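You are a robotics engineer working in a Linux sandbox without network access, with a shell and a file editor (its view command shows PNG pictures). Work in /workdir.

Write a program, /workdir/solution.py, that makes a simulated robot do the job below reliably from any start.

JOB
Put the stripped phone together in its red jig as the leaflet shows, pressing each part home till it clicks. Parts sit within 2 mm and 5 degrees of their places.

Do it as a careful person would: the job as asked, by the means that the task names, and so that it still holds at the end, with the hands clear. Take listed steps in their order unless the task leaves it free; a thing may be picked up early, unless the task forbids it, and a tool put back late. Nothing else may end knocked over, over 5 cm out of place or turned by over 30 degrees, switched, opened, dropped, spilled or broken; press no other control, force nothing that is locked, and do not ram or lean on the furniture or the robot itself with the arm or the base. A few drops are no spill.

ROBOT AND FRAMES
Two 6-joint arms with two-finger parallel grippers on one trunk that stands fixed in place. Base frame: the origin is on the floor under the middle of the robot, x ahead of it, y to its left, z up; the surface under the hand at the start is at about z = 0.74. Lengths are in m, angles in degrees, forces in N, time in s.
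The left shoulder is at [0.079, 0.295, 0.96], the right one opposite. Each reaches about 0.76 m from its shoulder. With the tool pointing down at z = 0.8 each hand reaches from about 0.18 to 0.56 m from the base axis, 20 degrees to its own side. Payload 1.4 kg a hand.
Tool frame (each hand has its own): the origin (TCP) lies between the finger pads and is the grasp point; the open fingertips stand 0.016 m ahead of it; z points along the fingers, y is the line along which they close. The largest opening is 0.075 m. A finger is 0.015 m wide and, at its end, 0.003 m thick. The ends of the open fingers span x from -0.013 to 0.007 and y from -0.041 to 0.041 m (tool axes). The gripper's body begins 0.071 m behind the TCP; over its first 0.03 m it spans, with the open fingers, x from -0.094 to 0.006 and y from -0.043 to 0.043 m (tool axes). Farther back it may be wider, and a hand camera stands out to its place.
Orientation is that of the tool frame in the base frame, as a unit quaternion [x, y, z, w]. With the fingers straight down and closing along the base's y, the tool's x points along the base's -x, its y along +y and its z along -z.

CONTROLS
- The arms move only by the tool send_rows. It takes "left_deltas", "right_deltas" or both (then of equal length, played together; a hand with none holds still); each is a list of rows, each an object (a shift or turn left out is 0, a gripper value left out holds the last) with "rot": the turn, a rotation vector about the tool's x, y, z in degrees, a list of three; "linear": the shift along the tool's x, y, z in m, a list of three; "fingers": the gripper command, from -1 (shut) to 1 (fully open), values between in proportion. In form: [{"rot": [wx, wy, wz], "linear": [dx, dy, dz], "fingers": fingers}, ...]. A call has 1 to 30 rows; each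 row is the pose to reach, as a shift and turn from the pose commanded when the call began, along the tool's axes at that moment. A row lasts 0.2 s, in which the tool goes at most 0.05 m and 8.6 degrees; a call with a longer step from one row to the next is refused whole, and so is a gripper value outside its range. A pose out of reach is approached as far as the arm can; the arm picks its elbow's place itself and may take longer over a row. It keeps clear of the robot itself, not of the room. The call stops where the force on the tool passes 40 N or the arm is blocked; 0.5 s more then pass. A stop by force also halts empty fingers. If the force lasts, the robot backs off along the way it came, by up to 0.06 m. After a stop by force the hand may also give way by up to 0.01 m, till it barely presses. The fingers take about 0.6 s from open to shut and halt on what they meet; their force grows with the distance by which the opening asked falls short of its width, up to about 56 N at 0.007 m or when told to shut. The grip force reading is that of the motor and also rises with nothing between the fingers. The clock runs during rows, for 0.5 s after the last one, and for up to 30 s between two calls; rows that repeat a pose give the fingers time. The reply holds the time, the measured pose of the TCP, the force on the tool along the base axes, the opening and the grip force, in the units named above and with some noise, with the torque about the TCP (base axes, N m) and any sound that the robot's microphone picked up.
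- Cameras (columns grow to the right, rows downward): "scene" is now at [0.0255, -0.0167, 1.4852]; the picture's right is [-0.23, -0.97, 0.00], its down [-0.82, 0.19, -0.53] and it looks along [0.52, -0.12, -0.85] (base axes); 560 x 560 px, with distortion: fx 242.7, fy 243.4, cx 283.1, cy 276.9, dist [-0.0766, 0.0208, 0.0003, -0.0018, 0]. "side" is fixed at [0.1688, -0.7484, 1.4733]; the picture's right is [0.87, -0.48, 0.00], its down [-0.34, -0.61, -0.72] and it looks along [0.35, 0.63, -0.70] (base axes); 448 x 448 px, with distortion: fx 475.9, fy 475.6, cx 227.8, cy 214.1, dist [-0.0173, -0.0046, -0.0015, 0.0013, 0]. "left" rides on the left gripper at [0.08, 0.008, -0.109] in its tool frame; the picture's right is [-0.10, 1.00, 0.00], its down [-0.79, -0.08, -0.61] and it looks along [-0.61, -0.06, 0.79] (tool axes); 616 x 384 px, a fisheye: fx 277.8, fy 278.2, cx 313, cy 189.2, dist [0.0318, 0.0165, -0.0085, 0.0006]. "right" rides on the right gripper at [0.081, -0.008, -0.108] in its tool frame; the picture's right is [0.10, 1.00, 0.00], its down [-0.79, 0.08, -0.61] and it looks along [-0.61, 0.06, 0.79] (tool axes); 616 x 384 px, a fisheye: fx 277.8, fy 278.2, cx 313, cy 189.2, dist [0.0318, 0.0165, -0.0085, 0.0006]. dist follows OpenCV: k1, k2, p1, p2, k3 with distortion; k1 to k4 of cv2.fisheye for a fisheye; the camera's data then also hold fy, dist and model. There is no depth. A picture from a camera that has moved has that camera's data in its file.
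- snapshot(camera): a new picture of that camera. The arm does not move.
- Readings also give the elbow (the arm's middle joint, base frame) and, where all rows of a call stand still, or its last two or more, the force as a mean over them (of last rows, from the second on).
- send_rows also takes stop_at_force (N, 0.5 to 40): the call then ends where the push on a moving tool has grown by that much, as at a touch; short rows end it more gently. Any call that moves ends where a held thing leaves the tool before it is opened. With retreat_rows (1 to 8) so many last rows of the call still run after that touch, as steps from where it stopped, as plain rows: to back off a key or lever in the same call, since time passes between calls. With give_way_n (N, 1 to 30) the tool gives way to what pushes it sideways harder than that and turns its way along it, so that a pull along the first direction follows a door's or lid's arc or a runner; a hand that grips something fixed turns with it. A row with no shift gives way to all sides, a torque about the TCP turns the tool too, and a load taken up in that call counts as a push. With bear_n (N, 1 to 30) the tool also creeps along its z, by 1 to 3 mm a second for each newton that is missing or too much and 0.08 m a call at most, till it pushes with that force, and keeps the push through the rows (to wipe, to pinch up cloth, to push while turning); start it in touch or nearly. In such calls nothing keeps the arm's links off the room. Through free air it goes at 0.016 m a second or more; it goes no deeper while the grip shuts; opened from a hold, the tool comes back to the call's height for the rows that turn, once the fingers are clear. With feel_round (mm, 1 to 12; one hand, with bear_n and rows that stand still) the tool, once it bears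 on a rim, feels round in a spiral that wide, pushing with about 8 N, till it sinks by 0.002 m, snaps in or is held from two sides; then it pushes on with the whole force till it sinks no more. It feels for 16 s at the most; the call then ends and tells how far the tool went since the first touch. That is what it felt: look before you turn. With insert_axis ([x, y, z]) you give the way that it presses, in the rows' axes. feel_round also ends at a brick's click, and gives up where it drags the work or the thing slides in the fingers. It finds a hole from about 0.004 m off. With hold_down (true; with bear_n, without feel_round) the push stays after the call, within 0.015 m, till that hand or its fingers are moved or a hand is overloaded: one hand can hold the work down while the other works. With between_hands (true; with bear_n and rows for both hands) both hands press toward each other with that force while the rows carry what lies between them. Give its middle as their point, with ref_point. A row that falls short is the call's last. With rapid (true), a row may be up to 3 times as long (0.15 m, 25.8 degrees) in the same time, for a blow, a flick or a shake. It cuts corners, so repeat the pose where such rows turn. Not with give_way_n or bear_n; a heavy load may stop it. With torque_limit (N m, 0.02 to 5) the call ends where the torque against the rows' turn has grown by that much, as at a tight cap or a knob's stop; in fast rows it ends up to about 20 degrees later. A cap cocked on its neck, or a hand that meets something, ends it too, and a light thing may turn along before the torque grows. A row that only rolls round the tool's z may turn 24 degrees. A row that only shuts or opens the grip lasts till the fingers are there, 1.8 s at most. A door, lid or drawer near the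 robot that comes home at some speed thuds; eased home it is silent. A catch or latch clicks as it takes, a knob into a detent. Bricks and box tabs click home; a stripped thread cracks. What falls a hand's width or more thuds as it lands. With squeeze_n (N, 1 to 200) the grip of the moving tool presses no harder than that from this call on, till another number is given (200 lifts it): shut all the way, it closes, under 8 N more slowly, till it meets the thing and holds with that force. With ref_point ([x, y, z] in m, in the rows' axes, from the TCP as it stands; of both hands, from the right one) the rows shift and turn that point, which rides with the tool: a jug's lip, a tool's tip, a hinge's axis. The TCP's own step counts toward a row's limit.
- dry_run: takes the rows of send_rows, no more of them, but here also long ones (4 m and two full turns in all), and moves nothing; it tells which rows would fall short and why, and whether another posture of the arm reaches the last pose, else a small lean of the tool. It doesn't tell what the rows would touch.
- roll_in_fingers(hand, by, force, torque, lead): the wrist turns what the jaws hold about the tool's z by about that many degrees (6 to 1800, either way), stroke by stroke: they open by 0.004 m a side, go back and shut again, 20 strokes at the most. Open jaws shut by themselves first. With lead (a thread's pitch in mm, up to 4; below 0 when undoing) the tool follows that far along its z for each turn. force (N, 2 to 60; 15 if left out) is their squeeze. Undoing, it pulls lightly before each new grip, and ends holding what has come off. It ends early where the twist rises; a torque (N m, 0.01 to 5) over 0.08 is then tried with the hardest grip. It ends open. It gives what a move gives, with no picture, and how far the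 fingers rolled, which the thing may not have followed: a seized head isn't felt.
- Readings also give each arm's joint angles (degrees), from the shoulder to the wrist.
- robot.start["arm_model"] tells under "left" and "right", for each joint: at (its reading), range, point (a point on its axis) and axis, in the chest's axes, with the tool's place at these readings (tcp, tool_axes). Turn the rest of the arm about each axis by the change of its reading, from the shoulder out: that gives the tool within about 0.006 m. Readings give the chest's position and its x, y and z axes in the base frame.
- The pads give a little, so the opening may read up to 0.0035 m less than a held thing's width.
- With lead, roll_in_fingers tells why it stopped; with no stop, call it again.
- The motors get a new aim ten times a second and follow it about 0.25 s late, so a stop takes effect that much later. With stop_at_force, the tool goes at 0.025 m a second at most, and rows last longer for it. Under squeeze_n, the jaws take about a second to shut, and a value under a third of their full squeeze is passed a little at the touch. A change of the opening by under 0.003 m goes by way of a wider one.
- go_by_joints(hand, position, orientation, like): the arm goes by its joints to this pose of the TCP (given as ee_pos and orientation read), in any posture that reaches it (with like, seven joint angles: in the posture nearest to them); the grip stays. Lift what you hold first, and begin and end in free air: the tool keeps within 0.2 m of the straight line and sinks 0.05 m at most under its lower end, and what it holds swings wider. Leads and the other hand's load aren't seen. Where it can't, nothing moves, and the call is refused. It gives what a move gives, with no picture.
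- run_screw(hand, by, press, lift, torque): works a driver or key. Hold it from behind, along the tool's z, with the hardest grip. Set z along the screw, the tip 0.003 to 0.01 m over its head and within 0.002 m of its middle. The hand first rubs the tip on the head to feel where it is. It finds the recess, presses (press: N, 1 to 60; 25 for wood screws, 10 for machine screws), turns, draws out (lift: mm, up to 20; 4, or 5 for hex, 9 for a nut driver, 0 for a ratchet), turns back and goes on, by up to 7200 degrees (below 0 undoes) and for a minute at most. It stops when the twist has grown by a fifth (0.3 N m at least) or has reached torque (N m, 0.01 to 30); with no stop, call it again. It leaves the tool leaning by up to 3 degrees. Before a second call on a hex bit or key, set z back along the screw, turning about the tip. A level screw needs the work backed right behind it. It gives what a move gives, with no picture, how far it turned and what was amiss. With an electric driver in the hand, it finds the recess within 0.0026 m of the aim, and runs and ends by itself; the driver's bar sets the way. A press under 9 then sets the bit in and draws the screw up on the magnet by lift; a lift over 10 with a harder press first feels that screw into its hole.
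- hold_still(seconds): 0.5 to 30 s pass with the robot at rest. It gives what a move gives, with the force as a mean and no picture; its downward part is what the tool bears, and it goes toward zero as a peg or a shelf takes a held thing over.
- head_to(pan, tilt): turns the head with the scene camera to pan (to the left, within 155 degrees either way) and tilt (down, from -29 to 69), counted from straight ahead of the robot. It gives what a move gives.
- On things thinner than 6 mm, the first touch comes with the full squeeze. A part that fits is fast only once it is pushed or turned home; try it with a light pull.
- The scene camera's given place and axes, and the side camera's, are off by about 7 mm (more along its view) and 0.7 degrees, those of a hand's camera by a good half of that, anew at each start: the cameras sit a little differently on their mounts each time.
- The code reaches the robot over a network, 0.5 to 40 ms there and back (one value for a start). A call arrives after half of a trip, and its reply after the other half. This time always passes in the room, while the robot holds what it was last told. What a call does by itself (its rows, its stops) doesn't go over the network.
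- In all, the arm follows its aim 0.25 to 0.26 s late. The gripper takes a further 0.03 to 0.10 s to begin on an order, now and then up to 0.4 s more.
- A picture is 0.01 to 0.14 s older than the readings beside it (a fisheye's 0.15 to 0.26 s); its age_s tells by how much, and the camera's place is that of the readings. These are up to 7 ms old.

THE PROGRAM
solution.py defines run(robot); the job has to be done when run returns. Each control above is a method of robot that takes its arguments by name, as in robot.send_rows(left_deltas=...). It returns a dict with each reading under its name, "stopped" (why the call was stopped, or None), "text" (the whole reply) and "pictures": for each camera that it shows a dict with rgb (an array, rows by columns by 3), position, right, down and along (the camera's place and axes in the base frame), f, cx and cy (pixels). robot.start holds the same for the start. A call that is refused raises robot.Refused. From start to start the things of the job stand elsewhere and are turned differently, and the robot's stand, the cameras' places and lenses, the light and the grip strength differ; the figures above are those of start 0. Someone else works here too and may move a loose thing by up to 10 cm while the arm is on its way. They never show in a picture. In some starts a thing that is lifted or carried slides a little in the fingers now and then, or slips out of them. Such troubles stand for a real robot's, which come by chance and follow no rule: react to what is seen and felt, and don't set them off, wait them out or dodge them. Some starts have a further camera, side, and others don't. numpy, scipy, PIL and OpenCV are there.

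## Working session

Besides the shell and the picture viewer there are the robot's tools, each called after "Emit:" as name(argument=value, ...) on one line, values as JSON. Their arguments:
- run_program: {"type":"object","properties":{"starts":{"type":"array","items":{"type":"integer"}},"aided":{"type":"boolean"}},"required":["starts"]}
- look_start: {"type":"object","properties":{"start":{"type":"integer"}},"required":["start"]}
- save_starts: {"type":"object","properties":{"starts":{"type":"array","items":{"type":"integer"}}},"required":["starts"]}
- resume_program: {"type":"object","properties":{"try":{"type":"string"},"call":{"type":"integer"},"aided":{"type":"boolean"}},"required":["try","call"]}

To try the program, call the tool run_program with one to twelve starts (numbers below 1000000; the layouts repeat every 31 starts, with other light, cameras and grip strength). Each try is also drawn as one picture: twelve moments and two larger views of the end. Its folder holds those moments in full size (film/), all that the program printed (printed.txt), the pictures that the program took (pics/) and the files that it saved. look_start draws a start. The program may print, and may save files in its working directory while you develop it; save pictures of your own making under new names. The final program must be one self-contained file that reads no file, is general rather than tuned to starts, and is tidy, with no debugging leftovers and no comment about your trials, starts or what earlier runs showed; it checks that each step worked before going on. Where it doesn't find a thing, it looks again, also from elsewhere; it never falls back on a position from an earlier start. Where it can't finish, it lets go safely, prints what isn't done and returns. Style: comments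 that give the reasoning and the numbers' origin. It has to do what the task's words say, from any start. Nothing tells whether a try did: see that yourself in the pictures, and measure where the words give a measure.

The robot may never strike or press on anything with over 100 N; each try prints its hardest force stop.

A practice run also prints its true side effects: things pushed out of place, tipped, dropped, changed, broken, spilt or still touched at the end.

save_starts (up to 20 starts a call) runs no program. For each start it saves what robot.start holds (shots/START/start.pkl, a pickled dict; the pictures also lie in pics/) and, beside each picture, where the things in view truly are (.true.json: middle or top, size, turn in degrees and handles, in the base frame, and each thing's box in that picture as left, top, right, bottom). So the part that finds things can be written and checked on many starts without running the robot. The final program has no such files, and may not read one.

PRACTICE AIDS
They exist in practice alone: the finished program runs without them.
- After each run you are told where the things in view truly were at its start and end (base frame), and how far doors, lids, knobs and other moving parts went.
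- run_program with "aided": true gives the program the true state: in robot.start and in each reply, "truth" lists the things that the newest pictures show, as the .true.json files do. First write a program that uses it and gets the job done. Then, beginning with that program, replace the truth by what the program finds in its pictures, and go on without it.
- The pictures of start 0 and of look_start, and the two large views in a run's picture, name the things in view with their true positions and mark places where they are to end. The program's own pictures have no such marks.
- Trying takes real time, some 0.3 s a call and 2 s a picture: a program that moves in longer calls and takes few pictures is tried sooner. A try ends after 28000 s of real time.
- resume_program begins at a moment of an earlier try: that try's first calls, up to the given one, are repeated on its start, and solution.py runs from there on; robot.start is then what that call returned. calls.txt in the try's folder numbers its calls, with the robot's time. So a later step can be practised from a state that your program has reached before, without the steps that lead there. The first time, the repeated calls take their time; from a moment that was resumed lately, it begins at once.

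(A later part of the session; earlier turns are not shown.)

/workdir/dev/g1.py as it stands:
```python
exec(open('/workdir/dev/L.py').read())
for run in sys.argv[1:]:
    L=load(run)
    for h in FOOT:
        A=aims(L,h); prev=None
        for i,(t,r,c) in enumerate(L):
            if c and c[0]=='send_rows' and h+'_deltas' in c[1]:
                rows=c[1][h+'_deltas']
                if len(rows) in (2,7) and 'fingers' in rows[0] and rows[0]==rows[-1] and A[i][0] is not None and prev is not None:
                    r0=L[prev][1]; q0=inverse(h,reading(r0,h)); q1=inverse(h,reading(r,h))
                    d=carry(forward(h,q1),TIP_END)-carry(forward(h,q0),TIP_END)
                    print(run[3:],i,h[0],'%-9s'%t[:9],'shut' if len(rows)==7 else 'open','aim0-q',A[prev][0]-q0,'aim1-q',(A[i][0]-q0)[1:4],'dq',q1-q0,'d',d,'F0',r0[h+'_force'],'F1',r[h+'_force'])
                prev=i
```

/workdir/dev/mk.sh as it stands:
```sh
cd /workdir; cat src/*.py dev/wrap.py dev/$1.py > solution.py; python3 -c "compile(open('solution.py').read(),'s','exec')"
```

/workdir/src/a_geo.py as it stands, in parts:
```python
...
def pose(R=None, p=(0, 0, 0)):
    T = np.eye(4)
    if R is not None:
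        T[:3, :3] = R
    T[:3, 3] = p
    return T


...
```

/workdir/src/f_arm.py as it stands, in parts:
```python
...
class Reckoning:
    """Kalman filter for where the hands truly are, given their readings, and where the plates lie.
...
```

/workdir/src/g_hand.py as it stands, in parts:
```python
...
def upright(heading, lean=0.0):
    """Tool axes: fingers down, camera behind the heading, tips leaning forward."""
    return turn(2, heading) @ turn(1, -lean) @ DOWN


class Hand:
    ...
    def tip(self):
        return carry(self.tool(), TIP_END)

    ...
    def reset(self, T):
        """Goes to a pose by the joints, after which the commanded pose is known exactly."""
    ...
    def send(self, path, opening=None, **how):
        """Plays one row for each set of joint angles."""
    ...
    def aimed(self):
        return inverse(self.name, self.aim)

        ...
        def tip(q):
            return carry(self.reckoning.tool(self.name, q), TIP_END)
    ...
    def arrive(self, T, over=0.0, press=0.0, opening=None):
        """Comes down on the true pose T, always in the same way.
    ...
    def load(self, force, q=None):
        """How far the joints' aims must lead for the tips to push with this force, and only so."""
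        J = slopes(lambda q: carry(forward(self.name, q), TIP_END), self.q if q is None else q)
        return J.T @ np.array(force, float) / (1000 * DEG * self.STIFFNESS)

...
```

```bash
cd /workdir; wc -l /tmp/g1.txt; head -5 /tmp/g1.txt | cut -c1-250; python3 - <<'EOF'
import pickle
L=pickle.load(open('/workdir/runs/019_start7/log.pkl','rb'))
for i in range(22,30):
    t,r,c=L[i]; print(i,c[0],{k:(v if not k.endswith('deltas') else (len(v),v[0],v[-1])) for k,v in c[1].items()})
EOF
```

```text
1 /tmp/g1.txt
_start7 134 r copper sh shut aim0-q [0.29 1.27 0.5  0.09 0.66 0.31] aim1-q [1.24 0.39 0.13] dq [ 0.1  -0.01 -0.04 -0.26 -0.03  0.09] d [0.76 1.56 0.31] F0 [1.1, -0.2, 4.9] F1 [-0.6, -0.2, 3.1]
22 send_rows {'left_deltas': (28, {'linear': [np.float64(-5.684341886080802e-17), np.float64(0.0), np.float64(0.0)], 'rot': [np.float64(-1.5895628064941754e-15), np.float64(-9.937000460081039e-17), np.float64(-7.88151338949057e-16)], 'fingers': -0.344}, {'linear': [np.float64(-0.10913922214258122), np.float64(-0.2463572425846658), np.float64(0.06704349339237535)], 'rot': [np.float64(-0.10102818632549171), np.float64(2.1079334689103164), np.float64(3.1704358803613264)], 'fingers': -0.344})}
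23 snapshot {'camera': 'left'}
24 send_rows {'left_deltas': (9, {'linear': [np.float64(-0.009961567278417306), np.float64(-0.011733873684413509), np.float64(-0.0243534767562719)], 'rot': [np.float64(-0.873484878341645), np.float64(-3.8689274828993905), np.float64(1.9708498275706483)]}, {'linear': [np.float64(5.913423321851496e-05), np.float64(-0.0005359873807656896), np.float64(0.016075675329259412)], 'rot': [np.float64(-0.10573071215313061), np.float64(0.16285996274112258), np.float64(3.176367088502448)]})}
25 send_rows {'left_deltas': (9, {'linear': [np.float64(-0.010356833572827214), np.float64(-0.010464296324057295), np.float64(-0.04023557629130687)], 'rot': [np.float64(-0.8849469478703899), np.float64(-3.9763624153948673), np.float64(-1.1982364111750063)]}, {'linear': [np.float64(0.0001801739492926231), np.float64(9.724074864493559e-05), np.float64(0.00022757551427389445)], 'rot': [np.float64(-0.005911237194288902), np.float64(0.03142153277062106), np.float64(0.009975023985109507)]})}
26 send_rows {'left_deltas': (9, {'linear': [np.float64(-0.010968787062212585), np.float64(-0.010834419378742296), np.float64(-0.04109730005372796)], 'rot': [np.float64(-0.8261113231842517), np.float64(-4.110523465187342), np.float64(-1.2350876536986908)]}, {'linear': [np.float64(-0.0005206092155382294), np.float64(-0.0002956833817053024), np.float64(-0.0005867142644120805)], 'rot': [np.float64(0.0486279873168075), np.float64(-0.10410107974398732), np.float64(-0.024051838552607865)]})}
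27 send_rows {'left_deltas': (9, {'linear': [np.float64(-0.010655981672737425), np.float64(-0.010655491929469449), np.float64(-0.04074809637898011)], 'rot': [np.float64(-0.860835954980939), np.float64(-4.090841898275022), np.float64(-1.216958824674037)]}, {'linear': [np.float64(-0.00015138211219760934), np.float64(-7.82557421836998e-05), np.float64(-0.0002534634665695421)], 'rot': [np.float64(0.01065392093381087), np.float64(-0.08382837168413375), np.float64(-0.006010601917304301)]})}
28 send_rows {'left_deltas': (9, {'linear': [np.float64(-0.010357055978462142), np.float64(-0.010627435990098816), np.float64(-0.04017982930996095)], 'rot': [np.float64(-0.8975355069085658), np.float64(-3.9385495356663465), np.float64(-1.2184791515078552)]}, {'linear': [np.float64(0.00022328989381708198), np.float64(-3.46433324192148e-05), np.float64(0.0002842585151371395)], 'rot': [np.float64(-0.024373269799003543), np.float64(0.06959640196051518), np.float64(-0.010299707066006665)]})}
29 send_rows {'left_deltas': (7, {'linear': [np.float64(-0.0013654848225823457), np.float64(-0.0018112294431870098), np.float64(-0.00551517548729089)], 'rot': [np.float64(-0.2815042416945748), np.float64(-0.8448754074488597), np.float64(-0.22455868256045944)], 'fingers': -1.0}, {'linear': [np.float64(-0.0013654848225822889), np.float64(-0.0018112294431870098), np.float64(-0.00551517548729089)], 'rot': [np.float64(-0.2815042416945748), np.float64(-0.8448754074488595), np.float64(-0.22455868256045944)], 'fingers': -1.0}), 'squeeze_n': 20.0}
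```

```bash
cd /workdir; sed -i "s/rows\[0\]==rows\[-1\]/np.allclose(rows[0]['linear'],rows[-1]['linear'],atol=1e-9)/" dev/g1.py; python3 dev/g1.py 019_start7 019_start0 019_start11 019_start17 > /tmp/g1.txt; grep shut /tmp/g1.txt | grep -E "aim1-q \[ ?-?0\. +-?0\. +-?0\. ?\]" | sed 's/aim1-q[^]]*]//; s/_start//' | cut -c1-210
```

```text
7 29 l macro cam shut aim0-q [ 0.28  0.82 -0.13 -0.02  0.6   0.53]  dq [-0.   -0.12  0.23 -0.15  0.1  -0.  ] d [-0.3  -0.23  0.1 ] F0 [0.2, -0.1, 0.4] F1 [0.6, -0.4, 0.3]
7 57 l main came shut aim0-q [ 0.24  0.91 -0.01 -0.15  0.69  0.36]  dq [-0.02 -0.16  0.34 -0.33  0.07 -0.02] d [-0.17 -0.33 -0.2 ] F0 [-2.5, 0.1, 1.1] F1 [-0.7, 0.0, -1.2]
7 87 l main boar shut aim0-q [ 0.18  0.67  0.61 -0.46  0.3   0.29]  dq [-0.08 -0.09  0.24 -0.16 -0.   -0.08] d [-0.6 -0.5 -0.3] F0 [0.4, 1.0, -0.4] F1 [-0.5, 0.0, -0.6]
7 127 l copper sh shut aim0-q [ 0.22  0.9   0.08 -0.42  0.66  0.45]  dq [ 0.01 -0.13  0.31 -0.36  0.08  0.11] d [ 0.23 -0.24 -0.08] F0 [0.4, -0.5, -0.1] F1 [3.3, -1.8, 1.3]
7 157 l loudspeak shut aim0-q [ 0.24  1.18 -0.64  0.14  0.25  0.24]  dq [-0.08 -0.11  0.31 -0.2  -0.01  0.04] d [-0.5 -0.6 -0.4] F0 [-1.8, 0.3, -0.1] F1 [0.5, -0.2, -0.5]
7 185 l charging  shut aim0-q [ 0.36  0.52  1.09 -0.73  0.57  0.48]  dq [-0.07  0.02 -0.25  0.37  0.07  0.02] d [-0.75 -0.6   0.9 ] F0 [-0.1, -0.9, 0.4] F1 [2.6, -1.5, 0.2]
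7 216 l vibration shut aim0-q [ 0.33  0.79  0.36 -0.15  0.67  0.41]  dq [-0.02  0.08 -0.12  0.26  0.05 -0.02] d [-0.76 -0.2   0.  ] F0 [0.5, -0.8, 1.2] F1 [0.1, -1.2, -0.4]
7 281 l board cov shut aim0-q [ 0.19  0.91  0.38 -0.48  0.32  0.45]  dq [-0.12 -0.03  0.23 -0.05 -0.1   0.01] d [-1.13 -0.57 -0.81] F0 [-0.3, 0.4, 0.3] F1 [4.0, -0.7, 0.1]
7 357 l lens beze shut aim0-q [ 0.2   0.81  0.36 -0.21  0.38  0.33]  dq [-0.07 -0.05 -0.13  0.28 -0.04 -0.07] d [-0.52 -0.28  1.  ] F0 [0.0, -0.4, 0.6] F1 [-2.9, 1.7, 0.0]
7 241 r battery   shut aim0-q [ 0.39  0.69  0.27 -0.38  0.6   0.45]  dq [-0.09 -0.02 -0.03  0.07  0.01 -0.09] d [-0.2 -0.5  0.2] F0 [-0.4, 0.3, 1.1] F1 [-0.2, -0.9, 0.6]
7 261 r flex stri shut aim0-q [ 0.3   0.8   0.23 -0.36  0.48  0.46]  dq [-0.08 -0.06  0.37 -0.18 -0.1  -0.11] d [-1.3   0.74 -0.58] F0 [-0.6, -0.2, 0.0] F1 [-1.4, 0.8, 0.4]
7 314 r inner fra shut aim0-q [ 0.24  0.91 -0.03  0.09  0.44  0.43]  dq [-0.08 -0.05 -0.05  0.19 -0.08 -0.07] d [-0.32 -0.28  0.4 ] F0 [-0.4, 0.1, 1.6] F1 [0.3, 0.4, -0.1]
7 337 r back pane shut aim0-q [ 0.29  0.92  0.13 -0.17  0.53  0.61]  dq [-0.15 -0.09  0.27 -0.24 -0.09  0.1 ] d [-0.48 -0.98 -0.4 ] F0 [1.2, -0.6, 0.2] F1 [1.9, -0.1, 0.6]
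0 26 l macro cam shut aim0-q [ 0.32  0.83  0.24 -0.25  0.64  0.38]  dq [-0.04 -0.03 -0.06  0.09 -0.   -0.04] d [-0.1 -0.3  0.5] F0 [1.1, -0.2, 1.4] F1 [-1.4, 2.0, 0.5]
0 54 l main came shut aim0-q [ 0.4   1.03 -0.27  0.08  0.56  0.57]  dq [-0.09 -0.02  0.06 -0.04 -0.    0.03] d [-0.4 -0.5 -0.1] F0 [0.7, -0.8, 0.3] F1 [0.9, -0.4, 0.6]
0 80 l main boar shut aim0-q [ 0.26  0.47  0.81 -0.47  0.39  0.39]  dq [-0.12 -0.05 -0.2   0.15 -0.03 -0.12] d [ 0.43 -1.1   1.2 ] F0 [1.0, -0.2, 1.6] F1 [0.2, -0.7, -0.1]
0 113 l copper sh shut aim0-q [ 0.41  1.49 -1.24  0.54  0.54  0.63]  dq [-0.06 -0.18  1.36 -0.81  0.06  0.01] d [-3.1   0.73 -4.63] F0 [2.0, -0.7, 0.7] F1 [0.7, 0.0, -0.9]
0 138 l loudspeak shut aim0-q [ 0.33  1.15 -0.47  0.17  0.6   0.74]  dq [-0.13  0.18 -0.18  0.19 -0.13  0.03] d [-0.75 -0.66 -0.9 ] F0 [1.0, -0.9, 2.0] F1 [-0.6, -0.2, 0.5]
0 163 l charging  shut aim0-q [ 0.28  1.18 -0.33  0.08  0.67  0.36]  dq [ 0.07  0.05 -0.02  0.15  0.32 -0.02] d [-0.89  0.05 -0.4 ] F0 [-0.4, -1.2, 0.9] F1 [-1.8, 0.7, 0.0]
0 191 l vibration shut aim0-q [ 0.42  0.62  0.4  -0.39  0.64  0.63]  dq [-0.08 -0.11  0.12 -0.15  0.08  0.03] d [ 0.03 -0.83  0.3 ] F0 [-0.5, 0.4, 0.4] F1 [0.4, 0.9, -0.2]
0 265 l board cov shut aim0-q [ 0.15  1.09 -0.18  0.08  0.16  0.28]  dq [-0.11 -0.11  0.42 -0.   -0.16 -0.1 ] d [-1.96  0.16 -1.01] F0 [0.9, -1.0, 0.3] F1 [-2.1, 0.2, -0.7]
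0 343 l lens beze shut aim0-q [ 0.31  0.83  0.13 -0.1   0.39  0.58]  dq [-0.13  0.02 -0.7   0.25 -0.17 -0.01] d [ 2.13 -1.4   2.49] F0 [0.0, -0.7, 0.7] F1 [5.8, -2.5, 1.2]
0 215 r battery   shut aim0-q [ 0.37  0.93 -0.04 -0.19  0.67  0.59]  dq [-0.2  -0.04 -0.05  0.08 -0.01 -0.2 ] d [ 0.1 -1.2  0.4] F0 [0.3, -0.7, 1.1] F1 [0.3, 0.4, 0.2]
0 236 r flex stri shut aim0-q [ 0.12  0.91  0.19 -0.33  0.22  0.34]  dq [-0.05  0.11 -0.17  0.2   0.   -0.07] d [-0.32 -0.28  0.01] F0 [0.0, 0.7, 0.1] F1 [0.6, 0.3, 1.0]
0 293 r inner fra shut aim0-q [ 0.31  0.74  0.51 -0.61  0.61  0.67]  dq [-0.08 -0.21  0.23 -0.2  -0.01 -0.02] d [-0.06 -0.6   0.7 ] F0 [0.4, -0.2, 1.7] F1 [0.0, -0.1, 0.3]
0 320 r back pane shut aim0-q [ 0.14  0.46  0.53 -0.47  0.68  0.36]  dq [ 0.05  0.06  0.71 -0.27  0.21  0.06] d [-2.42 -0.05 -3.49] F0 [0.2, -0.3, 0.2] F1 [1.1, 0.2, -0.7]
11 26 l macro cam shut aim0-q [ 0.29  0.83  0.14 -0.02  0.43  0.29]  dq [-0.03 -0.01  0.09 -0.09  0.   -0.03] d [-0.3 -0.1 -0.3] F0 [0.2, -1.3, 1.5] F1 [0.1, 0.2, -0.2]
11 63 l main came shut aim0-q [ 0.17  0.54  0.52 -0.56  0.19  0.27]  dq [-0.08  0.12 -0.16  0.18 -0.08 -0.09] d [-0.23 -0.26 -0.1 ] F0 [1.0, -1.2, 0.6] F1 [-0.6, -0.2, -0.7]
11 89 l main boar shut aim0-q [0.23 0.89 0.01 0.07 0.42 0.53]  dq [ 0.    0.13 -0.15  0.13  0.    0.11] d [-0.13  0.11 -0.3 ] F0 [0.5, 0.1, 0.9] F1 [-0.2, 0.3, 0.2]
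11 122 l copper sh shut aim0-q [ 0.24  0.89  0.08 -0.42  0.3   0.39]  dq [-0.   -0.01 -0.16  0.17  0.   -0.  ] d [ 0.1 -0.1  0.8] F0 [-0.1, 0.2, 0.7] F1 [3.4, -2.0, 0.7]
11 149 l loudspeak shut aim0-q [ 0.24  0.64  0.68 -0.45  0.15  0.17]  dq [-0.01 -0.14  0.36 -0.29 -0.09 -0.01] d [-0.17  0.32 -0.3 ] F0 [-0.8, -0.9, 1.5] F1 [-1.2, 1.1, -1.0]
11 175 l charging  shut aim0-q [ 0.13  1.1  -0.28 -0.03  0.34  0.46]  dq [-0.04  0.08 -0.07  0.14 -0.07  0.07] d [-0.43  0.24 -0.2 ] F0 [0.6, 0.2, -0.2] F1 [1.2, 0.1, 0.3]
11 203 l vibration shut aim0-q [ 0.14  0.94  0.05 -0.09  0.43  0.37]  dq [-0.01  0.16 -0.04  0.23  0.02 -0.01] d [-1.29  0.11 -0.59] F0 [-0.3, -0.1, 0.4] F1 [-1.1, 1.0, -0.4]
11 268 l board cov shut aim0-q [ 0.22  0.55  0.62 -0.68  0.25  0.25]  dq [-0.08  0.2  -0.34  0.34 -0.11  0.01] d [-0.34 -0.15 -0.09] F0 [1.1, -1.9, 0.3] F1 [-3.4, 1.5, 1.0]
11 44 r macro cam shut aim0-q [ 0.17  0.73  0.57 -0.37  0.23  0.54]  dq [-0.17 -0.04 -0.02  0.11 -0.15 -0.05] d [ 0.17 -0.87  0.5 ] F0 [0.2, 0.0, 0.0] F1 [-1.1, 0.8, -0.5]
11 229 r battery   shut aim0-q [ 0.33  0.76  0.36 -0.53  0.55  0.52]  dq [-0.07 -0.03 -0.    0.04 -0.   -0.07] d [ 0.  -0.4  0.2] F0 [0.5, 0.0, 0.8] F1 [-1.0, -0.7, -0.4]
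11 248 r flex stri shut aim0-q [ 0.17  0.99 -0.09 -0.05  0.55  0.49]  dq [-0.07  0.06 -0.15  0.24  0.04  0.03] d [-0.35 -0.5   0.1 ] F0 [0.5, 0.0, 0.8] F1 [0.3, -0.3, 0.1]
11 296 r inner fra shut aim0-q [ 0.27  0.82  0.15 -0.41  0.48  0.3 ]  dq [-0.04 -0.04  0.02 -0.06  0.07  0.12] d [ 0.12 -0.52  0.3 ] F0 [-0.2, 0.6, 0.7] F1 [2.6, -0.1, 0.3]
11 315 r inner fra shut aim0-q [ 0.14  0.85  0.24 -0.36  0.36  0.56]  dq [-0.02 -0.06 -0.    0.07  0.    0.14] d [-0.1 -0.2  0.5] F0 [-0.1, -0.5, 0.6] F1 [1.9, 1.2, -0.1]
11 336 r back pane shut aim0-q [ 0.18  0.81  0.51 -0.47  0.42  0.43]  dq [-0.01  0.05 -0.55  0.32  0.15 -0.02] d [ 1.15 -0.64  2.11] F0 [0.5, 0.0, 1.2] F1 [5.1, 0.1, 2.3]
11 359 r back pane shut aim0-q [ 0.4   1.06  0.58 -0.53  0.72  0.49]  dq [-0.    0.02 -0.05 -0.07  0.23 -0.17] d [ 0.63 -0.77  0.31] F0 [-1.2, 0.0, 2.6] F1 [3.7, -0.9, 0.9]
17 60 l main came shut aim0-q [ 0.19  0.67  0.58 -0.57  0.51  0.43]  dq [ 0.04 -0.02 -0.06  0.02  0.25  0.15] d [-0.02 -0.47  0.5 ] F0 [-1.8, 0.6, 0.5] F1 [2.4, -1.8, -0.8]
17 90 l main boar shut aim0-q [ 0.28  0.62  0.55 -0.46  0.63  0.59]  dq [-0.07  0.02  0.24 -0.16  0.06 -0.07] d [-0.93 -0.51 -1.1 ] F0 [0.0, -0.9, 0.0] F1 [-0.4, -0.2, -0.2]
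17 118 l copper sh shut aim0-q [ 0.16  1.16 -0.29  0.1   0.35  0.51]  dq [-0.08 -0.15  1.04 -0.69 -0.06 -0.02] d [-2.15  0.13 -3.53] F0 [0.2, -0.9, 0.9] F1 [4.7, -1.4, 0.4]
17 144 l loudspeak shut aim0-q [ 0.15  1.28 -0.76  0.52  0.21  0.35]  dq [-0.11 -0.01  0.04 -0.02 -0.    0.02] d [-0.4 -0.9 -0.1] F0 [0.7, -0.1, 1.2] F1 [-0.3, -0.9, 0.2]
17 25 r macro cam shut aim0-q [ 0.19  0.93  0.03 -0.05  0.32  0.39]  dq [-0.09  0.05 -0.17  0.18 -0.11 -0.09] d [ 0.27 -0.38  0.4 ] F0 [-1.2, -1.0, 0.8] F1 [0.1, -0.5, -0.5]
17 170 r charging  shut aim0-q [ 0.35  1.05 -0.51  0.3   0.39  0.25]  dq [-0.12  0.04  0.5  -0.42 -0.07  0.04] d [-0.23 -1.31 -2.61] F0 [0.7, 0.8, 1.2] F1 [2.8, 1.8, -0.3]
```

```bash
cd /workdir; cat > dev/e8.py <<'EOF'
def main(robot):
    K=Reckoning(); h=Hand(robot,'right',K,[])
    rs=np.random.RandomState(int(abs(h.read[0,3])*1000)%9999)
    h.reset(pose(upright(0),(400,-200,880)))
    for k in range(90):
        if k%6==0:
            T=pose(upright(rs.uniform(-60,90),rs.uniform(0,12)),(rs.uniform(420,530),rs.uniform(-300,-100),800))
            h.arrive(T,30,opening=40)
        v=k%6
        h.arrive(T,opening=40); q0=h.q; a0=h.aimed(); t0=h.tip()
        if v==0: first=None; aim=a0
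        if v==1: first=None; aim=q0
        if v==2: first=[q0]*2; aim=q0
        if v==3: aim=q0; first=list(np.linspace(a0,aim,7)[1:])
        if v==4: aim=q0+0.5*h.LAG; first=list(np.linspace(a0,aim,7)[1:])
        if v==5: aim=q0+np.array([0,0,-0.5,0.3,0,0]); first=list(np.linspace(a0,aim,7)[1:])
        if first: h.send(first)
        q1=h.q; t1=h.tip()
        h.send([aim]*7,0,squeeze_n=20); q2=h.q; t2=h.tip()
        h.send([aim]*2,40); q3=h.q; t3=h.tip()
        print('V',v,*np.round(np.r_[a0-q0,q1-q0,q2-q1,q3-q2,t1-t0,t2-t1,t3-t2],2))
EOF
sh dev/mk.sh e8
```

```text
(no output)
```

Emit:
run_program(starts=[7,11,0,17], aided=true)

```text
start 7: the program ran to its end; ended at 822 s after 346 calls; force stops 0; side effects: none; picture: runs/020_start7/film.png
truly, at the start (base frame, m): main camera middle [0.464, 0.139, 0.755], turned -94.0 degrees; green main board middle [0.522, 0.197, 0.755], turned -94.0 degrees; copper shield middle [0.578, 0.069, 0.754], turned -94.0 degrees; blue charging board middle [0.514, 0.074, 0.754], turned -94.0 degrees; black loudspeaker middle [0.586, 0.193, 0.755], turned -94.0 degrees; white phone battery middle [0.37, -0.358, 0.755], turned -85.0 degrees; orange flex strip middle [0.379, -0.464, 0.754], turned -85.0 degrees; black board cover middle [0.58, 0.131, 0.756], turned -94.0 degrees; silver inner frame middle [0.462, -0.403, 0.756], turned -85.0 degrees; grey back panel middle [0.558, -0.395, 0.754], turned -85.0 degrees; twin lens bezel middle [0.518, 0.135, 0.754], turned -94.0 degrees; bare chassis middle [0.528, -0.14, 0.75], turned -90.0 degrees; small parts rest middle [0.526, 0.135, 0.746], turned -94.0 degrees
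truly, at the end (base frame, m): main camera middle [0.464, 0.139, 0.755], turned -94.0 degrees; macro camera middle [0.46, 0.077, 0.755], turned -94.0 degrees; green main board middle [0.522, 0.197, 0.755], turned -94.0 degrees; copper shield middle [0.578, 0.069, 0.754], turned -94.0 degrees; vibration motor middle [0.469, 0.201, 0.755], turned -94.0 degrees; blue charging board middle [0.514, 0.074, 0.754], turned -94.0 degrees; black loudspeaker middle [0.586, 0.193, 0.755], turned -94.0 degrees; white phone battery middle [0.37, -0.358, 0.755], turned -85.0 degrees; orange flex strip middle [0.379, -0.464, 0.754], turned -85.0 degrees; black board cover middle [0.58, 0.131, 0.756], turned -94.0 degrees; silver inner frame middle [0.462, -0.403, 0.756], turned -85.0 degrees; grey back panel middle [0.558, -0.395, 0.754], turned -85.0 degrees; twin lens bezel middle [0.518, 0.135, 0.754], turned -94.0 degrees; bare chassis middle [0.528, -0.14, 0.75], turned -90.0 degrees; large parts rest middle [0.466, -0.402, 0.746], turned -85.0 degrees; phone leaflet middle [0.796, -0.13, 0.873], turned -93.0 degrees
0.2 0.2 -0.3 0.1 -0.1 0.0 0.0
V 4 0.31 0.6 0.68 -0.78 0.55 0.28 -0.13 0.03 -0.2 0.39 -0.05 -0.24 0.05 -0.02 0.15 -0.23 0.14 0.15 0.02 -0.0 0.01 0.22 -0.01 0.02 -0.66 -1.1 0.59 0.23 0.07 -0.5 -1.06 0.2 -0.01
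V 5 0.35 0.82 0.6 -0.75 0.55 0.4 -0.09 -0.01 -0.27 0.4 0.1 0.02 0.05 0.01 0.01 0.09 -0.0 0.05 0.03 0.01 -0.06 0.05 -0.0 -0.08 -0.13 -1.03 1.2 -0.53 0.4 -0.1 0.1 0.2 0.2
V 0 0.26 0.91 0.36 -0.55 0.35 0.33 0.0 0.0 0.0 0.0 0.0 0.0 0.02 -0.0 0.42 -0.5 0.08 0.02 0.01 0.02 -0.01 -0.01 0.0 0.01 0.0 0.0 0.0 -0.17 -0.11 -1.8 -0.0 0.1 -0.1
V 1 0.22 0.47 1.04 -0.97 0.32 0.28 0.0 0.0 0.0 0.0 0.0 0.0 0.02 -0.07 0.01 0.22 0.01 0.02 -0.08 0.07 -0.17 0.1 -0.0 -0.08 0.0 0.0 0.0 -0.84 -0.12 0.5 0.5 -0.5 0.2
V 2 0.23 0.91 0.2 -0.29 0.47 0.3 -0.09 0.11 -0.08 0.38 -0.06 -0.08 -0.01 0.03 -0.02 -0.17 -0.01 0.09 -0.0 -0.05 0.1 -0.13 -0.09 -0.11 -1.31 -1.02 -0.4 0.84 0.22 -0.2 0.01 0.23 0.0
V 3 0.38 0.96 0.28 -0.41 0.48 0.35 -0.14 -0.14 0.08 0.23 -0.15 0.02 0.02 0.03 -0.18 0.23 0.09 0.02 0.05 -0.07 0.07 0.01 0.0 0.05 -0.76 -0.87 0.9 -0.01 -0.13 0.5 -0.3 0.3 0.3
V 4 0.36 0.91 0.48 -0.46 0.57 0.41 0.03 0.07 -0.1 0.19 0.01 0.04 -0.08 -0.07 0.33 -0.35 0.07 -0.08 0.06 -0.1 0.22 -0.12 0.16 0.06 -0.54 0.08 -0.1 0.13 -0.91 -0.9 -0.38 -0.14 -0.2
V 5 0.31 0.79 0.55 -0.63 0.33 0.36 -0.01 -0.26 -0.15 0.42 -0.0 0.09 -0.02 0.16 -0.6 0.21 -0.1 -0.03 -0.03 0.01 -0.02 0.01 -0.0 -0.03 -0.1 -0.1 2.7 1.96 0.75 1.3 0.1 -0.2 0.0
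V 0 0.28 1.09 -0.11 -0.29 0.53 0.56 0.0 0.0 0.0 0.0 0.0 0.0 0.12 0.62 0.0 -0.17 0.26 0.36 0.01 -0.02 0.03 -0.02 0.0 0.01 0.0 0.0 0.0 -1.3 -0.0 -4.8 -0.1 0.1 0.0
V 1 0.2 1.0 0.39 -0.47 0.41 0.15 0.0 0.0 0.0 0.0 0.0 0.0 -0.02 -0.06 -0.16 0.1 -0.0 -0.02 -0.02 0.09 -0.07 0.09 0.0 -0.03 0.0 0.0 0.0 0.63 0.01 1.1 -0.23 -0.31 -0.4
V 2 0.23 0.83 0.43 -0.43 0.4 0.17 -0.07 -0.03 -0.04 0.18 -0.12 -0.06 -0.06 0.09 -0.17 -0.03 -0.12 -0.05 -0.03 0.01 -0.02 0.01 -0.0 -0.03 -0.44 -0.38 0.4 0.82 0.14 -0.1 0.1 -0.2 -0.0
V 3 0.23 0.77 -0.04 -0.12 0.4 0.51 -0.08 -0.11 0.09 0.14 -0.12 -0.08 0.04 -0.08 -0.07 -0.08 0.11 0.04 -0.04 0.0 -0.0 0.0 -0.0 -0.04 -0.64 -0.58 0.5 0.97 0.29 0.9 0.1 -0.3 0.0
V 4 0.29 0.97 0.2 -0.36 0.39 0.24 0.07 -0.05 -0.02 0.07 0.0 -0.04 0.01 -0.2 0.5 -0.3 0.12 0.0 0.01 0.15 -0.27 0.24 0.0 0.01 -0.2 0.5 0.5 -0.69 -0.53 -0.5 -0.03 0.09 -0.0
V 5 0.24 0.95 0.3 -0.32 0.5 0.27 -0.08 -0.22 0.06 0.16 -0.0 0.03 0.01 0.08 -0.6 0.52 0.0 0.01 0.03 0.03 -0.05 0.02 0.0 0.03 -0.2 -0.7 1.5 0.7 0.3 1.9 0.0 0.3 0.0
real time 575 {'go_by_joints': (1, 1), 'send_rows': (345, 570)} clock 822.4

start 11: the program ran to its end; ended at 826 s after 346 calls; force stops 0; side effects: none; picture: runs/020_start11/film.png
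truly, at the start (base frame, m): main camera middle [0.4, 0.168, 0.755], turned -108.0 degrees; macro camera middle [0.38, 0.109, 0.755], turned -108.0 degrees; green main board middle [0.471, 0.21, 0.755], turned -108.0 degrees; copper shield middle [0.492, 0.072, 0.754], turned -108.0 degrees; vibration motor middle [0.419, 0.227, 0.755], turned -108.0 degrees; blue charging board middle [0.431, 0.092, 0.754], turned -108.0 degrees; black loudspeaker middle [0.531, 0.189, 0.755], turned -108.0 degrees; white phone battery middle [0.395, -0.332, 0.755], turned -92.0 degrees; orange flex strip middle [0.391, -0.438, 0.754], turned -92.0 degrees; black board cover middle [0.51, 0.131, 0.756], turned -108.0 degrees; silver inner frame middle [0.481, -0.388, 0.756], turned -92.0 degrees; grey back panel middle [0.577, -0.392, 0.754], turned -92.0 degrees; twin lens bezel middle [0.451, 0.151, 0.754], turned -108.0 degrees; small parts rest middle [0.459, 0.148, 0.746], turned -108.0 degrees; orange plug middle [0.379, 0.523, 0.745], turned -90.0 degrees; bare chassis middle [0.478, -0.14, 0.75], turned -90.0 degrees
truly, at the end (base frame, m): main camera middle [0.4, 0.168, 0.755], turned -108.0 degrees; macro camera middle [0.38, 0.109, 0.755], turned -108.0 degrees; green main board middle [0.471, 0.21, 0.755], turned -108.0 degrees; copper shield middle [0.492, 0.072, 0.754], turned -108.0 degrees; vibration motor middle [0.419, 0.227, 0.755], turned -108.0 degrees; blue charging board middle [0.431, 0.092, 0.754], turned -108.0 degrees; black loudspeaker middle [0.531, 0.189, 0.755], turned -108.0 degrees; white phone battery middle [0.395, -0.332, 0.755], turned -92.0 degrees; orange flex strip middle [0.391, -0.438, 0.754], turned -92.0 degrees; black board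 cover middle [0.51, 0.131, 0.756], turned -108.0 degrees; silver inner frame middle [0.481, -0.388, 0.756], turned -92.0 degrees; grey back panel middle [0.577, -0.392, 0.754], turned -92.0 degrees; twin lens bezel middle [0.451, 0.151, 0.754], turned -108.0 degrees; bare chassis middle [0.478, -0.14, 0.75], turned -90.0 degrees; large parts rest middle [0.485, -0.388, 0.746], turned -92.0 degrees; small parts rest middle [0.459, 0.148, 0.746], turned -108.0 degrees
3 0.2 -0.4 -0.5 0.01 0.14 0.11 0.1 -0.2 0.0
V 4 0.28 0.73 0.37 -0.35 0.46 0.22 0.06 -0.06 0.05 0.01 0.01 0.05 -0.12 -0.03 0.03 -0.01 0.11 0.02 0.09 0.02 -0.04 0.12 0.02 -0.07 -0.3 0.3 0.2 0.21 -1.13 0.1 -0.43 0.39 -0.0
V 5 0.12 0.91 0.02 -0.05 0.37 0.27 -0.05 -0.03 -0.17 0.32 0.01 -0.06 0.01 0.05 -0.32 0.14 0.09 0.01 -0.02 0.01 -0.02 0.01 -0.0 -0.02 -0.03 -0.41 0.8 1.44 0.19 0.9 0.1 -0.1 -0.0
V 0 0.32 1.02 0.39 -0.64 0.5 0.49 0.0 0.0 0.0 0.0 0.0 0.0 0.12 0.23 0.43 -0.64 0.15 0.21 -0.01 -0.01 0.02 -0.01 -0.0 -0.01 0.0 0.0 0.0 -0.59 0.47 -3.6 -0.0 -0.1 0.0
V 1 0.31 1.1 0.01 -0.09 0.56 0.36 0.0 0.0 0.0 0.0 0.0 0.0 -0.02 0.03 -0.01 -0.02 -0.0 -0.02 -0.08 -0.03 0.01 -0.0 -0.13 -0.07 0.0 0.0 0.0 0.1 -0.1 -0.2 0.19 -0.27 0.2
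V 2 0.05 0.92 0.26 -0.19 0.21 0.24 -0.03 0.09 -0.24 0.24 -0.14 -0.01 -0.01 -0.01 0.02 -0.01 -0.0 -0.01 0.05 0.02 -0.04 0.02 0.01 0.05 -0.04 0.22 0.3 0.0 -0.1 0.0 -0.1 0.4 0.0
V 3 0.29 0.85 0.51 -0.64 0.54 0.67 -0.1 -0.03 0.02 -0.12 -0.11 -0.09 0.01 0.0 -0.03 0.03 0.0 0.01 0.01 0.01 -0.02 0.01 0.0 0.01 0.72 -0.26 0.21 0.0 0.1 0.1 -0.0 0.1 0.0
V 4 0.36 0.96 0.45 -0.57 0.64 0.55 -0.04 -0.03 0.1 -0.07 -0.01 -0.04 0.06 0.1 -0.15 0.18 0.1 0.05 0.0 0.0 0.0 0.0 0.0 0.0 0.0 -0.4 -0.2 -0.32 0.06 -0.21 0.0 0.0 0.0
V 5 0.3 0.86 0.45 -0.83 0.6 0.36 -0.03 -0.17 0.24 -0.07 -0.01 -0.03 -0.0 0.09 -0.31 0.22 -0.0 -0.0 0.02 0.02 -0.07 0.18 0.1 0.12 -0.4 -0.5 0.3 0.5 0.2 0.6 -0.42 -0.24 0.09
V 0 0.35 0.73 0.61 -0.59 0.49 0.36 0.0 0.0 0.0 0.0 0.0 0.0 0.26 0.18 0.59 -0.35 0.54 0.05 -0.14 -0.0 0.04 -0.09 -0.25 -0.14 0.0 0.0 0.0 -2.88 -0.58 -3.8 0.2 -0.23 0.0
V 1 0.15 1.11 0.03 -0.14 0.44 0.14 0.0 0.0 0.0 0.0 0.0 0.0 -0.06 -0.05 0.03 0.01 -0.0 -0.06 0.02 0.16 -0.25 0.25 0.02 0.02 0.0 0.0 0.0 -0.0 -0.5 0.2 -0.04 0.08 -0.1
V 2 0.27 0.76 0.59 -0.58 0.64 0.59 -0.04 -0.05 -0.0 0.06 -0.0 -0.04 -0.05 0.06 -0.12 0.07 -0.0 -0.05 0.03 -0.01 0.02 -0.01 0.0 0.03 -0.0 -0.3 0.4 0.4 -0.3 0.1 -0.1 0.2 0.0
V 3 0.22 0.68 0.76 -0.72 0.41 0.58 -0.05 0.02 0.07 -0.09 -0.0 -0.05 0.01 0.02 -0.05 0.04 0.0 0.01 -0.03 0.01 -0.02 0.01 -0.0 -0.03 0.0 -0.4 -0.4 0.1 0.1 0.1 0.1 -0.2 0.0
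V 4 0.02 0.87 0.22 -0.37 0.24 0.26 0.06 -0.05 0.11 -0.06 0.0 0.06 -0.03 0.0 0.1 0.13 0.11 -0.03 0.01 0.02 -0.0 -0.01 -0.0 0.01 -0.4 0.4 -0.1 -1.05 -0.85 -0.4 0.0 0.1 -0.1
V 5 0.08 0.77 0.11 -0.35 0.34 0.12 -0.12 0.02 -0.43 0.57 0.02 0.03 0.1 -0.08 0.04 -0.21 0.05 -0.05 0.04 -0.0 0.01 -0.0 -0.0 0.04 0.46 -0.81 1.6 0.67 0.7 0.3 -0.1 0.3 0.0
real time 587 {'go_by_joints': (1, 1), 'send_rows': (345, 582)} clock 825.5

start 0: the program ran to its end; ended at 826 s after 348 calls; force stops 0; side effects: none; picture: runs/020_start0/film.png
truly, at the start (base frame, m): main camera middle [0.437, 0.115, 0.755], turned -92.0 degrees; macro camera middle [0.435, 0.053, 0.755], turned -92.0 degrees; green main board middle [0.493, 0.175, 0.755], turned -92.0 degrees; copper shield middle [0.553, 0.049, 0.754], turned -92.0 degrees; blue charging board middle [0.489, 0.051, 0.754], turned -92.0 degrees; black loudspeaker middle [0.557, 0.173, 0.755], turned -92.0 degrees; white phone battery middle [0.424, -0.37, 0.755], turned -83.0 degrees; orange flex strip middle [0.436, -0.475, 0.754], turned -83.0 degrees; black board cover middle [0.553, 0.111, 0.756], turned -92.0 degrees; silver inner frame middle [0.517, -0.411, 0.756], turned -83.0 degrees; grey back panel middle [0.612, -0.4, 0.754], turned -83.0 degrees; twin lens bezel middle [0.491, 0.113, 0.754], turned -92.0 degrees; small parts rest middle [0.499, 0.113, 0.746], turned -92.0 degrees; bare chassis middle [0.478, -0.14, 0.75], turned -90.0 degrees; orange plug middle [0.379, 0.523, 0.745], turned -90.0 degrees
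truly, at the end (base frame, m): main camera middle [0.437, 0.115, 0.755], turned -92.0 degrees; macro camera middle [0.435, 0.053, 0.755], turned -92.0 degrees; green main board middle [0.493, 0.175, 0.755], turned -92.0 degrees; copper shield middle [0.553, 0.049, 0.754], turned -92.0 degrees; blue charging board middle [0.489, 0.051, 0.754], turned -92.0 degrees; black loudspeaker middle [0.557, 0.173, 0.755], turned -92.0 degrees; white phone battery middle [0.424, -0.37, 0.755], turned -83.0 degrees; orange flex strip middle [0.436, -0.475, 0.754], turned -83.0 degrees; black board cover middle [0.553, 0.111, 0.756], turned -92.0 degrees; silver inner frame middle [0.517, -0.411, 0.756], turned -83.0 degrees; grey back panel middle [0.612, -0.4, 0.754], turned -83.0 degrees; twin lens bezel middle [0.491, 0.113, 0.754], turned -92.0 degrees; bare chassis middle [0.478, -0.14, 0.75], turned -90.0 degrees; large parts rest middle [0.521, -0.411, 0.746], turned -83.0 degrees; small parts rest middle [0.499, 0.113, 0.746], turned -92.0 degrees; phone leaflet middle [0.804, -0.171, 0.873], turned -87.0 degrees
-0.17 -0.1 -0.0 0.2 0.0
V 4 0.32 1.1 -0.33 0.15 0.68 0.31 0.11 0.04 -0.09 0.18 0.11 -0.01 -0.06 0.07 0.18 -0.25 0.01 0.16 0.03 -0.07 0.12 -0.16 0.01 0.03 -0.43 0.47 0.1 -0.1 -0.4 -1.3 0.23 0.2 0.0
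V 5 0.37 0.92 -0.33 0.33 0.49 0.37 -0.14 -0.05 -0.23 0.38 -0.14 -0.13 -0.02 -0.04 0.04 -0.01 0.0 0.09 0.04 0.02 -0.07 0.04 -0.0 -0.07 -0.13 -0.77 1.4 -0.1 -0.1 0.1 0.1 0.3 0.1
V 0 0.35 0.9 0.06 -0.03 0.49 0.43 0.0 0.0 0.0 0.0 0.0 0.0 0.15 0.22 0.05 0.03 0.3 0.37 -0.03 0.1 -0.12 0.13 -0.02 -0.03 0.0 0.0 0.0 -1.08 0.32 -1.7 -0.13 -0.19 -0.2
V 1 0.19 0.72 0.24 -0.12 0.51 0.27 0.0 0.0 0.0 0.0 0.0 0.0 -0.09 -0.08 -0.05 0.1 -0.11 -0.09 0.01 -0.02 0.04 -0.02 0.0 0.01 0.0 0.0 0.0 0.11 -0.37 0.8 -0.1 0.1 0.0
V 2 0.17 0.66 0.24 -0.32 0.33 0.04 -0.08 -0.09 -0.0 0.09 -0.0 -0.08 0.04 0.01 0.06 -0.07 0.0 0.04 -0.03 0.09 -0.14 0.16 -0.02 -0.03 -0.1 -0.6 0.7 -0.1 0.3 -0.3 -0.13 -0.19 0.0
V 3 0.35 0.65 0.29 -0.26 0.4 0.19 -0.06 -0.16 0.2 -0.18 -0.09 -0.06 0.01 0.07 -0.12 0.06 0.0 0.01 -0.03 0.01 0.01 -0.02 -0.0 -0.03 0.04 -0.17 0.3 0.3 0.1 0.0 0.0 -0.2 -0.1
V 4 0.14 1.28 -0.67 0.42 0.43 0.41 0.03 0.04 -0.09 0.15 -0.02 -0.08 0.02 -0.02 0.18 -0.02 0.09 0.13 0.02 0.05 -0.08 0.04 0.0 0.02 -0.33 0.2 0.1 -0.94 -0.13 -0.5 0.2 0.2 0.0
V 5 0.18 0.68 0.26 -0.21 0.5 0.38 -0.05 0.02 -0.29 0.38 -0.02 0.07 0.03 -0.08 -0.09 0.06 0.02 0.03 -0.02 -0.01 -0.04 -0.2 -0.06 -0.02 0.07 -0.19 1.1 0.53 0.19 0.9 1.17 0.12 0.1
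V 0 0.3 1.02 -0.1 0.17 0.59 0.23 0.0 0.0 0.0 0.0 0.0 0.0 0.18 0.61 -0.1 0.04 0.38 -0.08 0.06 -0.05 0.09 -0.09 0.15 0.06 0.0 0.0 0.0 -1.56 -0.01 -3.9 0.02 -0.04 -0.1
V 1 0.19 0.74 0.16 -0.41 0.29 0.24 0.0 0.0 0.0 0.0 0.0 0.0 -0.19 -0.13 0.13 -0.06 -0.11 0.06 0.05 0.01 -0.02 0.01 0.0 -0.06 0.0 0.0 0.0 -0.08 -0.97 0.4 -0.0 0.3 -0.0
V 2 0.46 0.73 0.35 -0.29 0.74 0.52 -0.04 -0.07 -0.01 0.13 0.11 0.12 -0.01 0.03 -0.03 -0.0 -0.0 -0.01 0.0 0.02 -0.04 0.02 0.0 0.0 -0.21 -0.53 0.5 0.1 -0.1 -0.1 0.1 0.0 0.0
V 3 0.1 0.86 -0.08 0.14 0.48 0.41 -0.05 -0.01 -0.17 0.28 -0.05 0.0 0.0 0.03 -0.05 0.02 -0.0 -0.04 0.03 -0.1 0.15 -0.16 0.05 0.03 -0.13 -0.19 0.8 0.1 -0.0 0.0 0.03 0.09 -0.0
V 4 0.2 0.55 0.69 -0.6 0.62 0.4 0.01 -0.12 0.2 0.02 -0.05 0.01 0.01 0.25 -0.37 0.06 0.15 0.0 -0.06 -0.11 0.2 -0.23 -0.06 -0.06 -1.03 0.21 0.1 1.32 -0.44 -0.4 0.14 -0.28 -0.0
V 5 0.29 0.68 0.53 -0.65 0.54 0.26 -0.18 -0.02 -0.39 0.21 -0.16 -0.07 0.07 0.05 -0.18 0.03 0.05 -0.04 -0.01 -0.0 0.0 -0.0 -0.0 -0.01 1.66 -0.75 1.7 0.83 0.29 0.3 0.0 -0.1 0.0
real time 584 {'go_by_joints': (1, 1), 'send_rows': (347, 579)} clock 826.1

start 17: the program ran to its end; ended at 836 s after 348 calls; force stops 0; side effects: none; picture: runs/020_start17/film.png
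truly, at the start (base frame, m): main camera middle [0.459, 0.048, 0.755], turned -69.0 degrees; green main board middle [0.488, 0.125, 0.755], turned -69.0 degrees; copper shield middle [0.591, 0.032, 0.754], turned -69.0 degrees; blue charging board middle [0.532, 0.009, 0.754], turned -69.0 degrees; black loudspeaker middle [0.547, 0.148, 0.755], turned -69.0 degrees; white phone battery middle [0.492, -0.294, 0.755], turned -112.0 degrees; orange flex strip middle [0.452, -0.392, 0.754], turned -112.0 degrees; black board cover middle [0.568, 0.089, 0.756], turned -69.0 degrees; silver inner frame middle [0.554, -0.375, 0.756], turned -112.0 degrees; grey back panel middle [0.642, -0.412, 0.754], turned -112.0 degrees; twin lens bezel middle [0.51, 0.067, 0.754], turned -69.0 degrees; small parts rest middle [0.517, 0.07, 0.746], turned -69.0 degrees; bare chassis middle [0.578, -0.14, 0.75], turned -90.0 degrees
truly, at the end (base frame, m): main camera middle [0.459, 0.048, 0.755], turned -69.0 degrees; green main board middle [0.488, 0.125, 0.755], turned -69.0 degrees; copper shield middle [0.591, 0.032, 0.754], turned -69.0 degrees; blue charging board middle [0.532, 0.009, 0.754], turned -69.0 degrees; black loudspeaker middle [0.547, 0.148, 0.755], turned -69.0 degrees; white phone battery middle [0.492, -0.294, 0.755], turned -112.0 degrees; orange flex strip middle [0.452, -0.392, 0.754], turned -112.0 degrees; black board cover middle [0.568, 0.089, 0.756], turned -69.0 degrees; silver inner frame middle [0.554, -0.375, 0.756], turned -112.0 degrees; grey back panel middle [0.642, -0.412, 0.754], turned -112.0 degrees; twin lens bezel middle [0.51, 0.067, 0.754], turned -69.0 degrees; large parts rest middle [0.557, -0.377, 0.746], turned -112.0 degrees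; bare chassis middle [0.578, -0.14, 0.75], turned -90.0 degrees; small parts rest middle [0.517, 0.07, 0.746], turned -69.0 degrees
8 0.63 -0.3 -1.1 -0.1 0.2 0.0
V 4 0.31 0.79 0.21 -0.1 0.71 0.34 -0.01 0.12 0.24 -0.25 -0.0 -0.01 0.02 0.15 0.07 0.13 0.11 0.25 0.0 -0.03 0.07 -0.03 -0.0 0.0 -0.53 -0.1 -2.0 -1.4 -0.03 -1.29 -0.1 0.0 0.0
V 5 0.33 1.2 -0.45 0.06 0.75 0.35 -0.02 0.54 -0.87 0.56 -0.0 0.09 -0.0 -0.13 -0.0 0.02 0.0 0.0 -0.03 -0.04 0.78 -0.4 -0.01 -0.03 0.44 -0.1 -0.6 0.33 0.0 1.0 -2.2 -0.3 -2.79
V 0 0.25 0.78 0.39 -0.32 0.61 0.24 0.0 0.0 0.0 0.0 0.0 0.0 0.12 0.26 0.33 -0.41 0.38 -0.12 0.01 -0.01 0.04 -0.03 0.0 0.01 0.0 0.0 0.0 -1.04 -0.51 -2.9 -0.1 0.1 -0.1
V 1 0.22 0.59 0.49 -0.65 0.44 0.43 0.0 0.0 0.0 0.0 0.0 0.0 -0.23 -0.07 0.06 -0.08 -0.15 -0.11 0.07 -0.02 0.02 -0.02 0.12 0.07 0.0 0.0 0.0 0.22 -1.16 0.2 0.01 0.17 0.1
V 2 0.02 0.92 -0.15 0.2 0.24 -0.08 -0.03 0.02 -0.12 0.12 -0.12 -0.03 -0.02 -0.04 0.25 -0.21 -0.0 -0.02 0.03 -0.01 0.04 -0.03 0.0 0.03 0.19 0.13 0.3 -0.6 -0.2 -0.7 -0.1 0.2 -0.1
V 3 0.2 0.9 0.03 -0.1 0.55 0.42 -0.06 0.12 -0.26 0.14 0.0 0.08 0.01 -0.06 0.52 -0.46 0.0 0.01 0.03 -0.01 -0.01 0.02 0.0 0.03 0.7 -0.3 0.2 -1.2 0.0 -1.6 0.0 0.2 0.1
V 4 0.19 0.83 0.21 -0.29 0.42 0.2 -0.03 -0.05 0.06 0.01 -0.12 -0.02 0.01 0.01 0.01 -0.02 0.0 0.01 0.01 0.0 -0.0 0.0 0.0 0.01 -0.31 0.13 0.1 -0.0 0.1 -0.1 0.0 0.1 0.0
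V 5 0.41 0.68 0.39 -0.37 0.66 0.52 -0.07 -0.0 -0.04 0.15 0.02 0.04 -0.04 -0.07 -0.11 -0.05 -0.04 -0.03 0.02 0.08 -0.13 0.16 0.02 0.02 -0.43 -0.51 0.2 1.16 -0.09 0.8 -0.13 0.09 -0.0
V 0 0.21 0.54 0.26 0.01 0.27 0.22 0.0 0.0 0.0 0.0 0.0 0.0 0.09 0.11 0.25 -0.01 0.09 0.13 -0.02 -0.0 0.0 0.0 -0.0 -0.02 0.0 0.0 0.0 -2.1 0.07 -1.51 -0.0 -0.1 -0.0
V 1 0.24 0.67 0.23 -0.2 0.43 0.24 0.0 0.0 0.0 0.0 0.0 0.0 -0.06 -0.06 -0.02 -0.04 -0.22 -0.05 -0.05 0.06 0.01 -0.06 -0.0 -0.05 0.0 0.0 0.0 0.53 0.36 0.41 0.1 -0.3 -0.4
V 2 0.21 0.45 0.58 -0.45 0.37 0.37 -0.05 -0.1 0.22 -0.21 -0.05 0.03 -0.03 0.0 -0.03 0.03 -0.0 -0.03 0.06 -0.0 0.0 -0.01 -0.01 -0.01 -0.27 -0.18 -0.2 0.1 -0.2 0.1 0.0 0.4 0.0
V 3 0.18 0.43 0.72 -0.63 0.6 0.44 -0.08 -0.01 0.07 -0.15 -0.07 0.02 -0.0 0.02 -0.03 0.01 -0.0 -0.0 -0.03 -0.02 0.03 -0.01 -0.0 -0.03 0.23 -0.28 -0.2 0.1 0.0 0.0 -0.1 -0.2 0.0
V 4 0.33 0.68 0.21 -0.26 0.59 0.45 -0.06 -0.02 0.0 0.09 -0.1 -0.06 -0.05 0.06 0.04 -0.0 0.05 0.03 0.15 0.04 0.01 -0.1 0.27 0.21 -0.32 -0.07 0.1 -0.42 -0.52 -0.5 0.11 0.13 -0.21
V 5 0.05 0.68 0.2 -0.08 0.15 0.34 -0.12 0.05 -0.04 0.21 -0.14 0.03 -0.03 0.02 -0.06 0.05 -0.0 -0.03 0.03 0.01 -0.04 0.03 0.0 0.03 -0.86 -0.37 -0.2 0.2 -0.2 0.1 0.1 0.2 0.1
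real time 592 {'go_by_joints': (1, 1), 'send_rows': (347, 587)} clock 836.2
```

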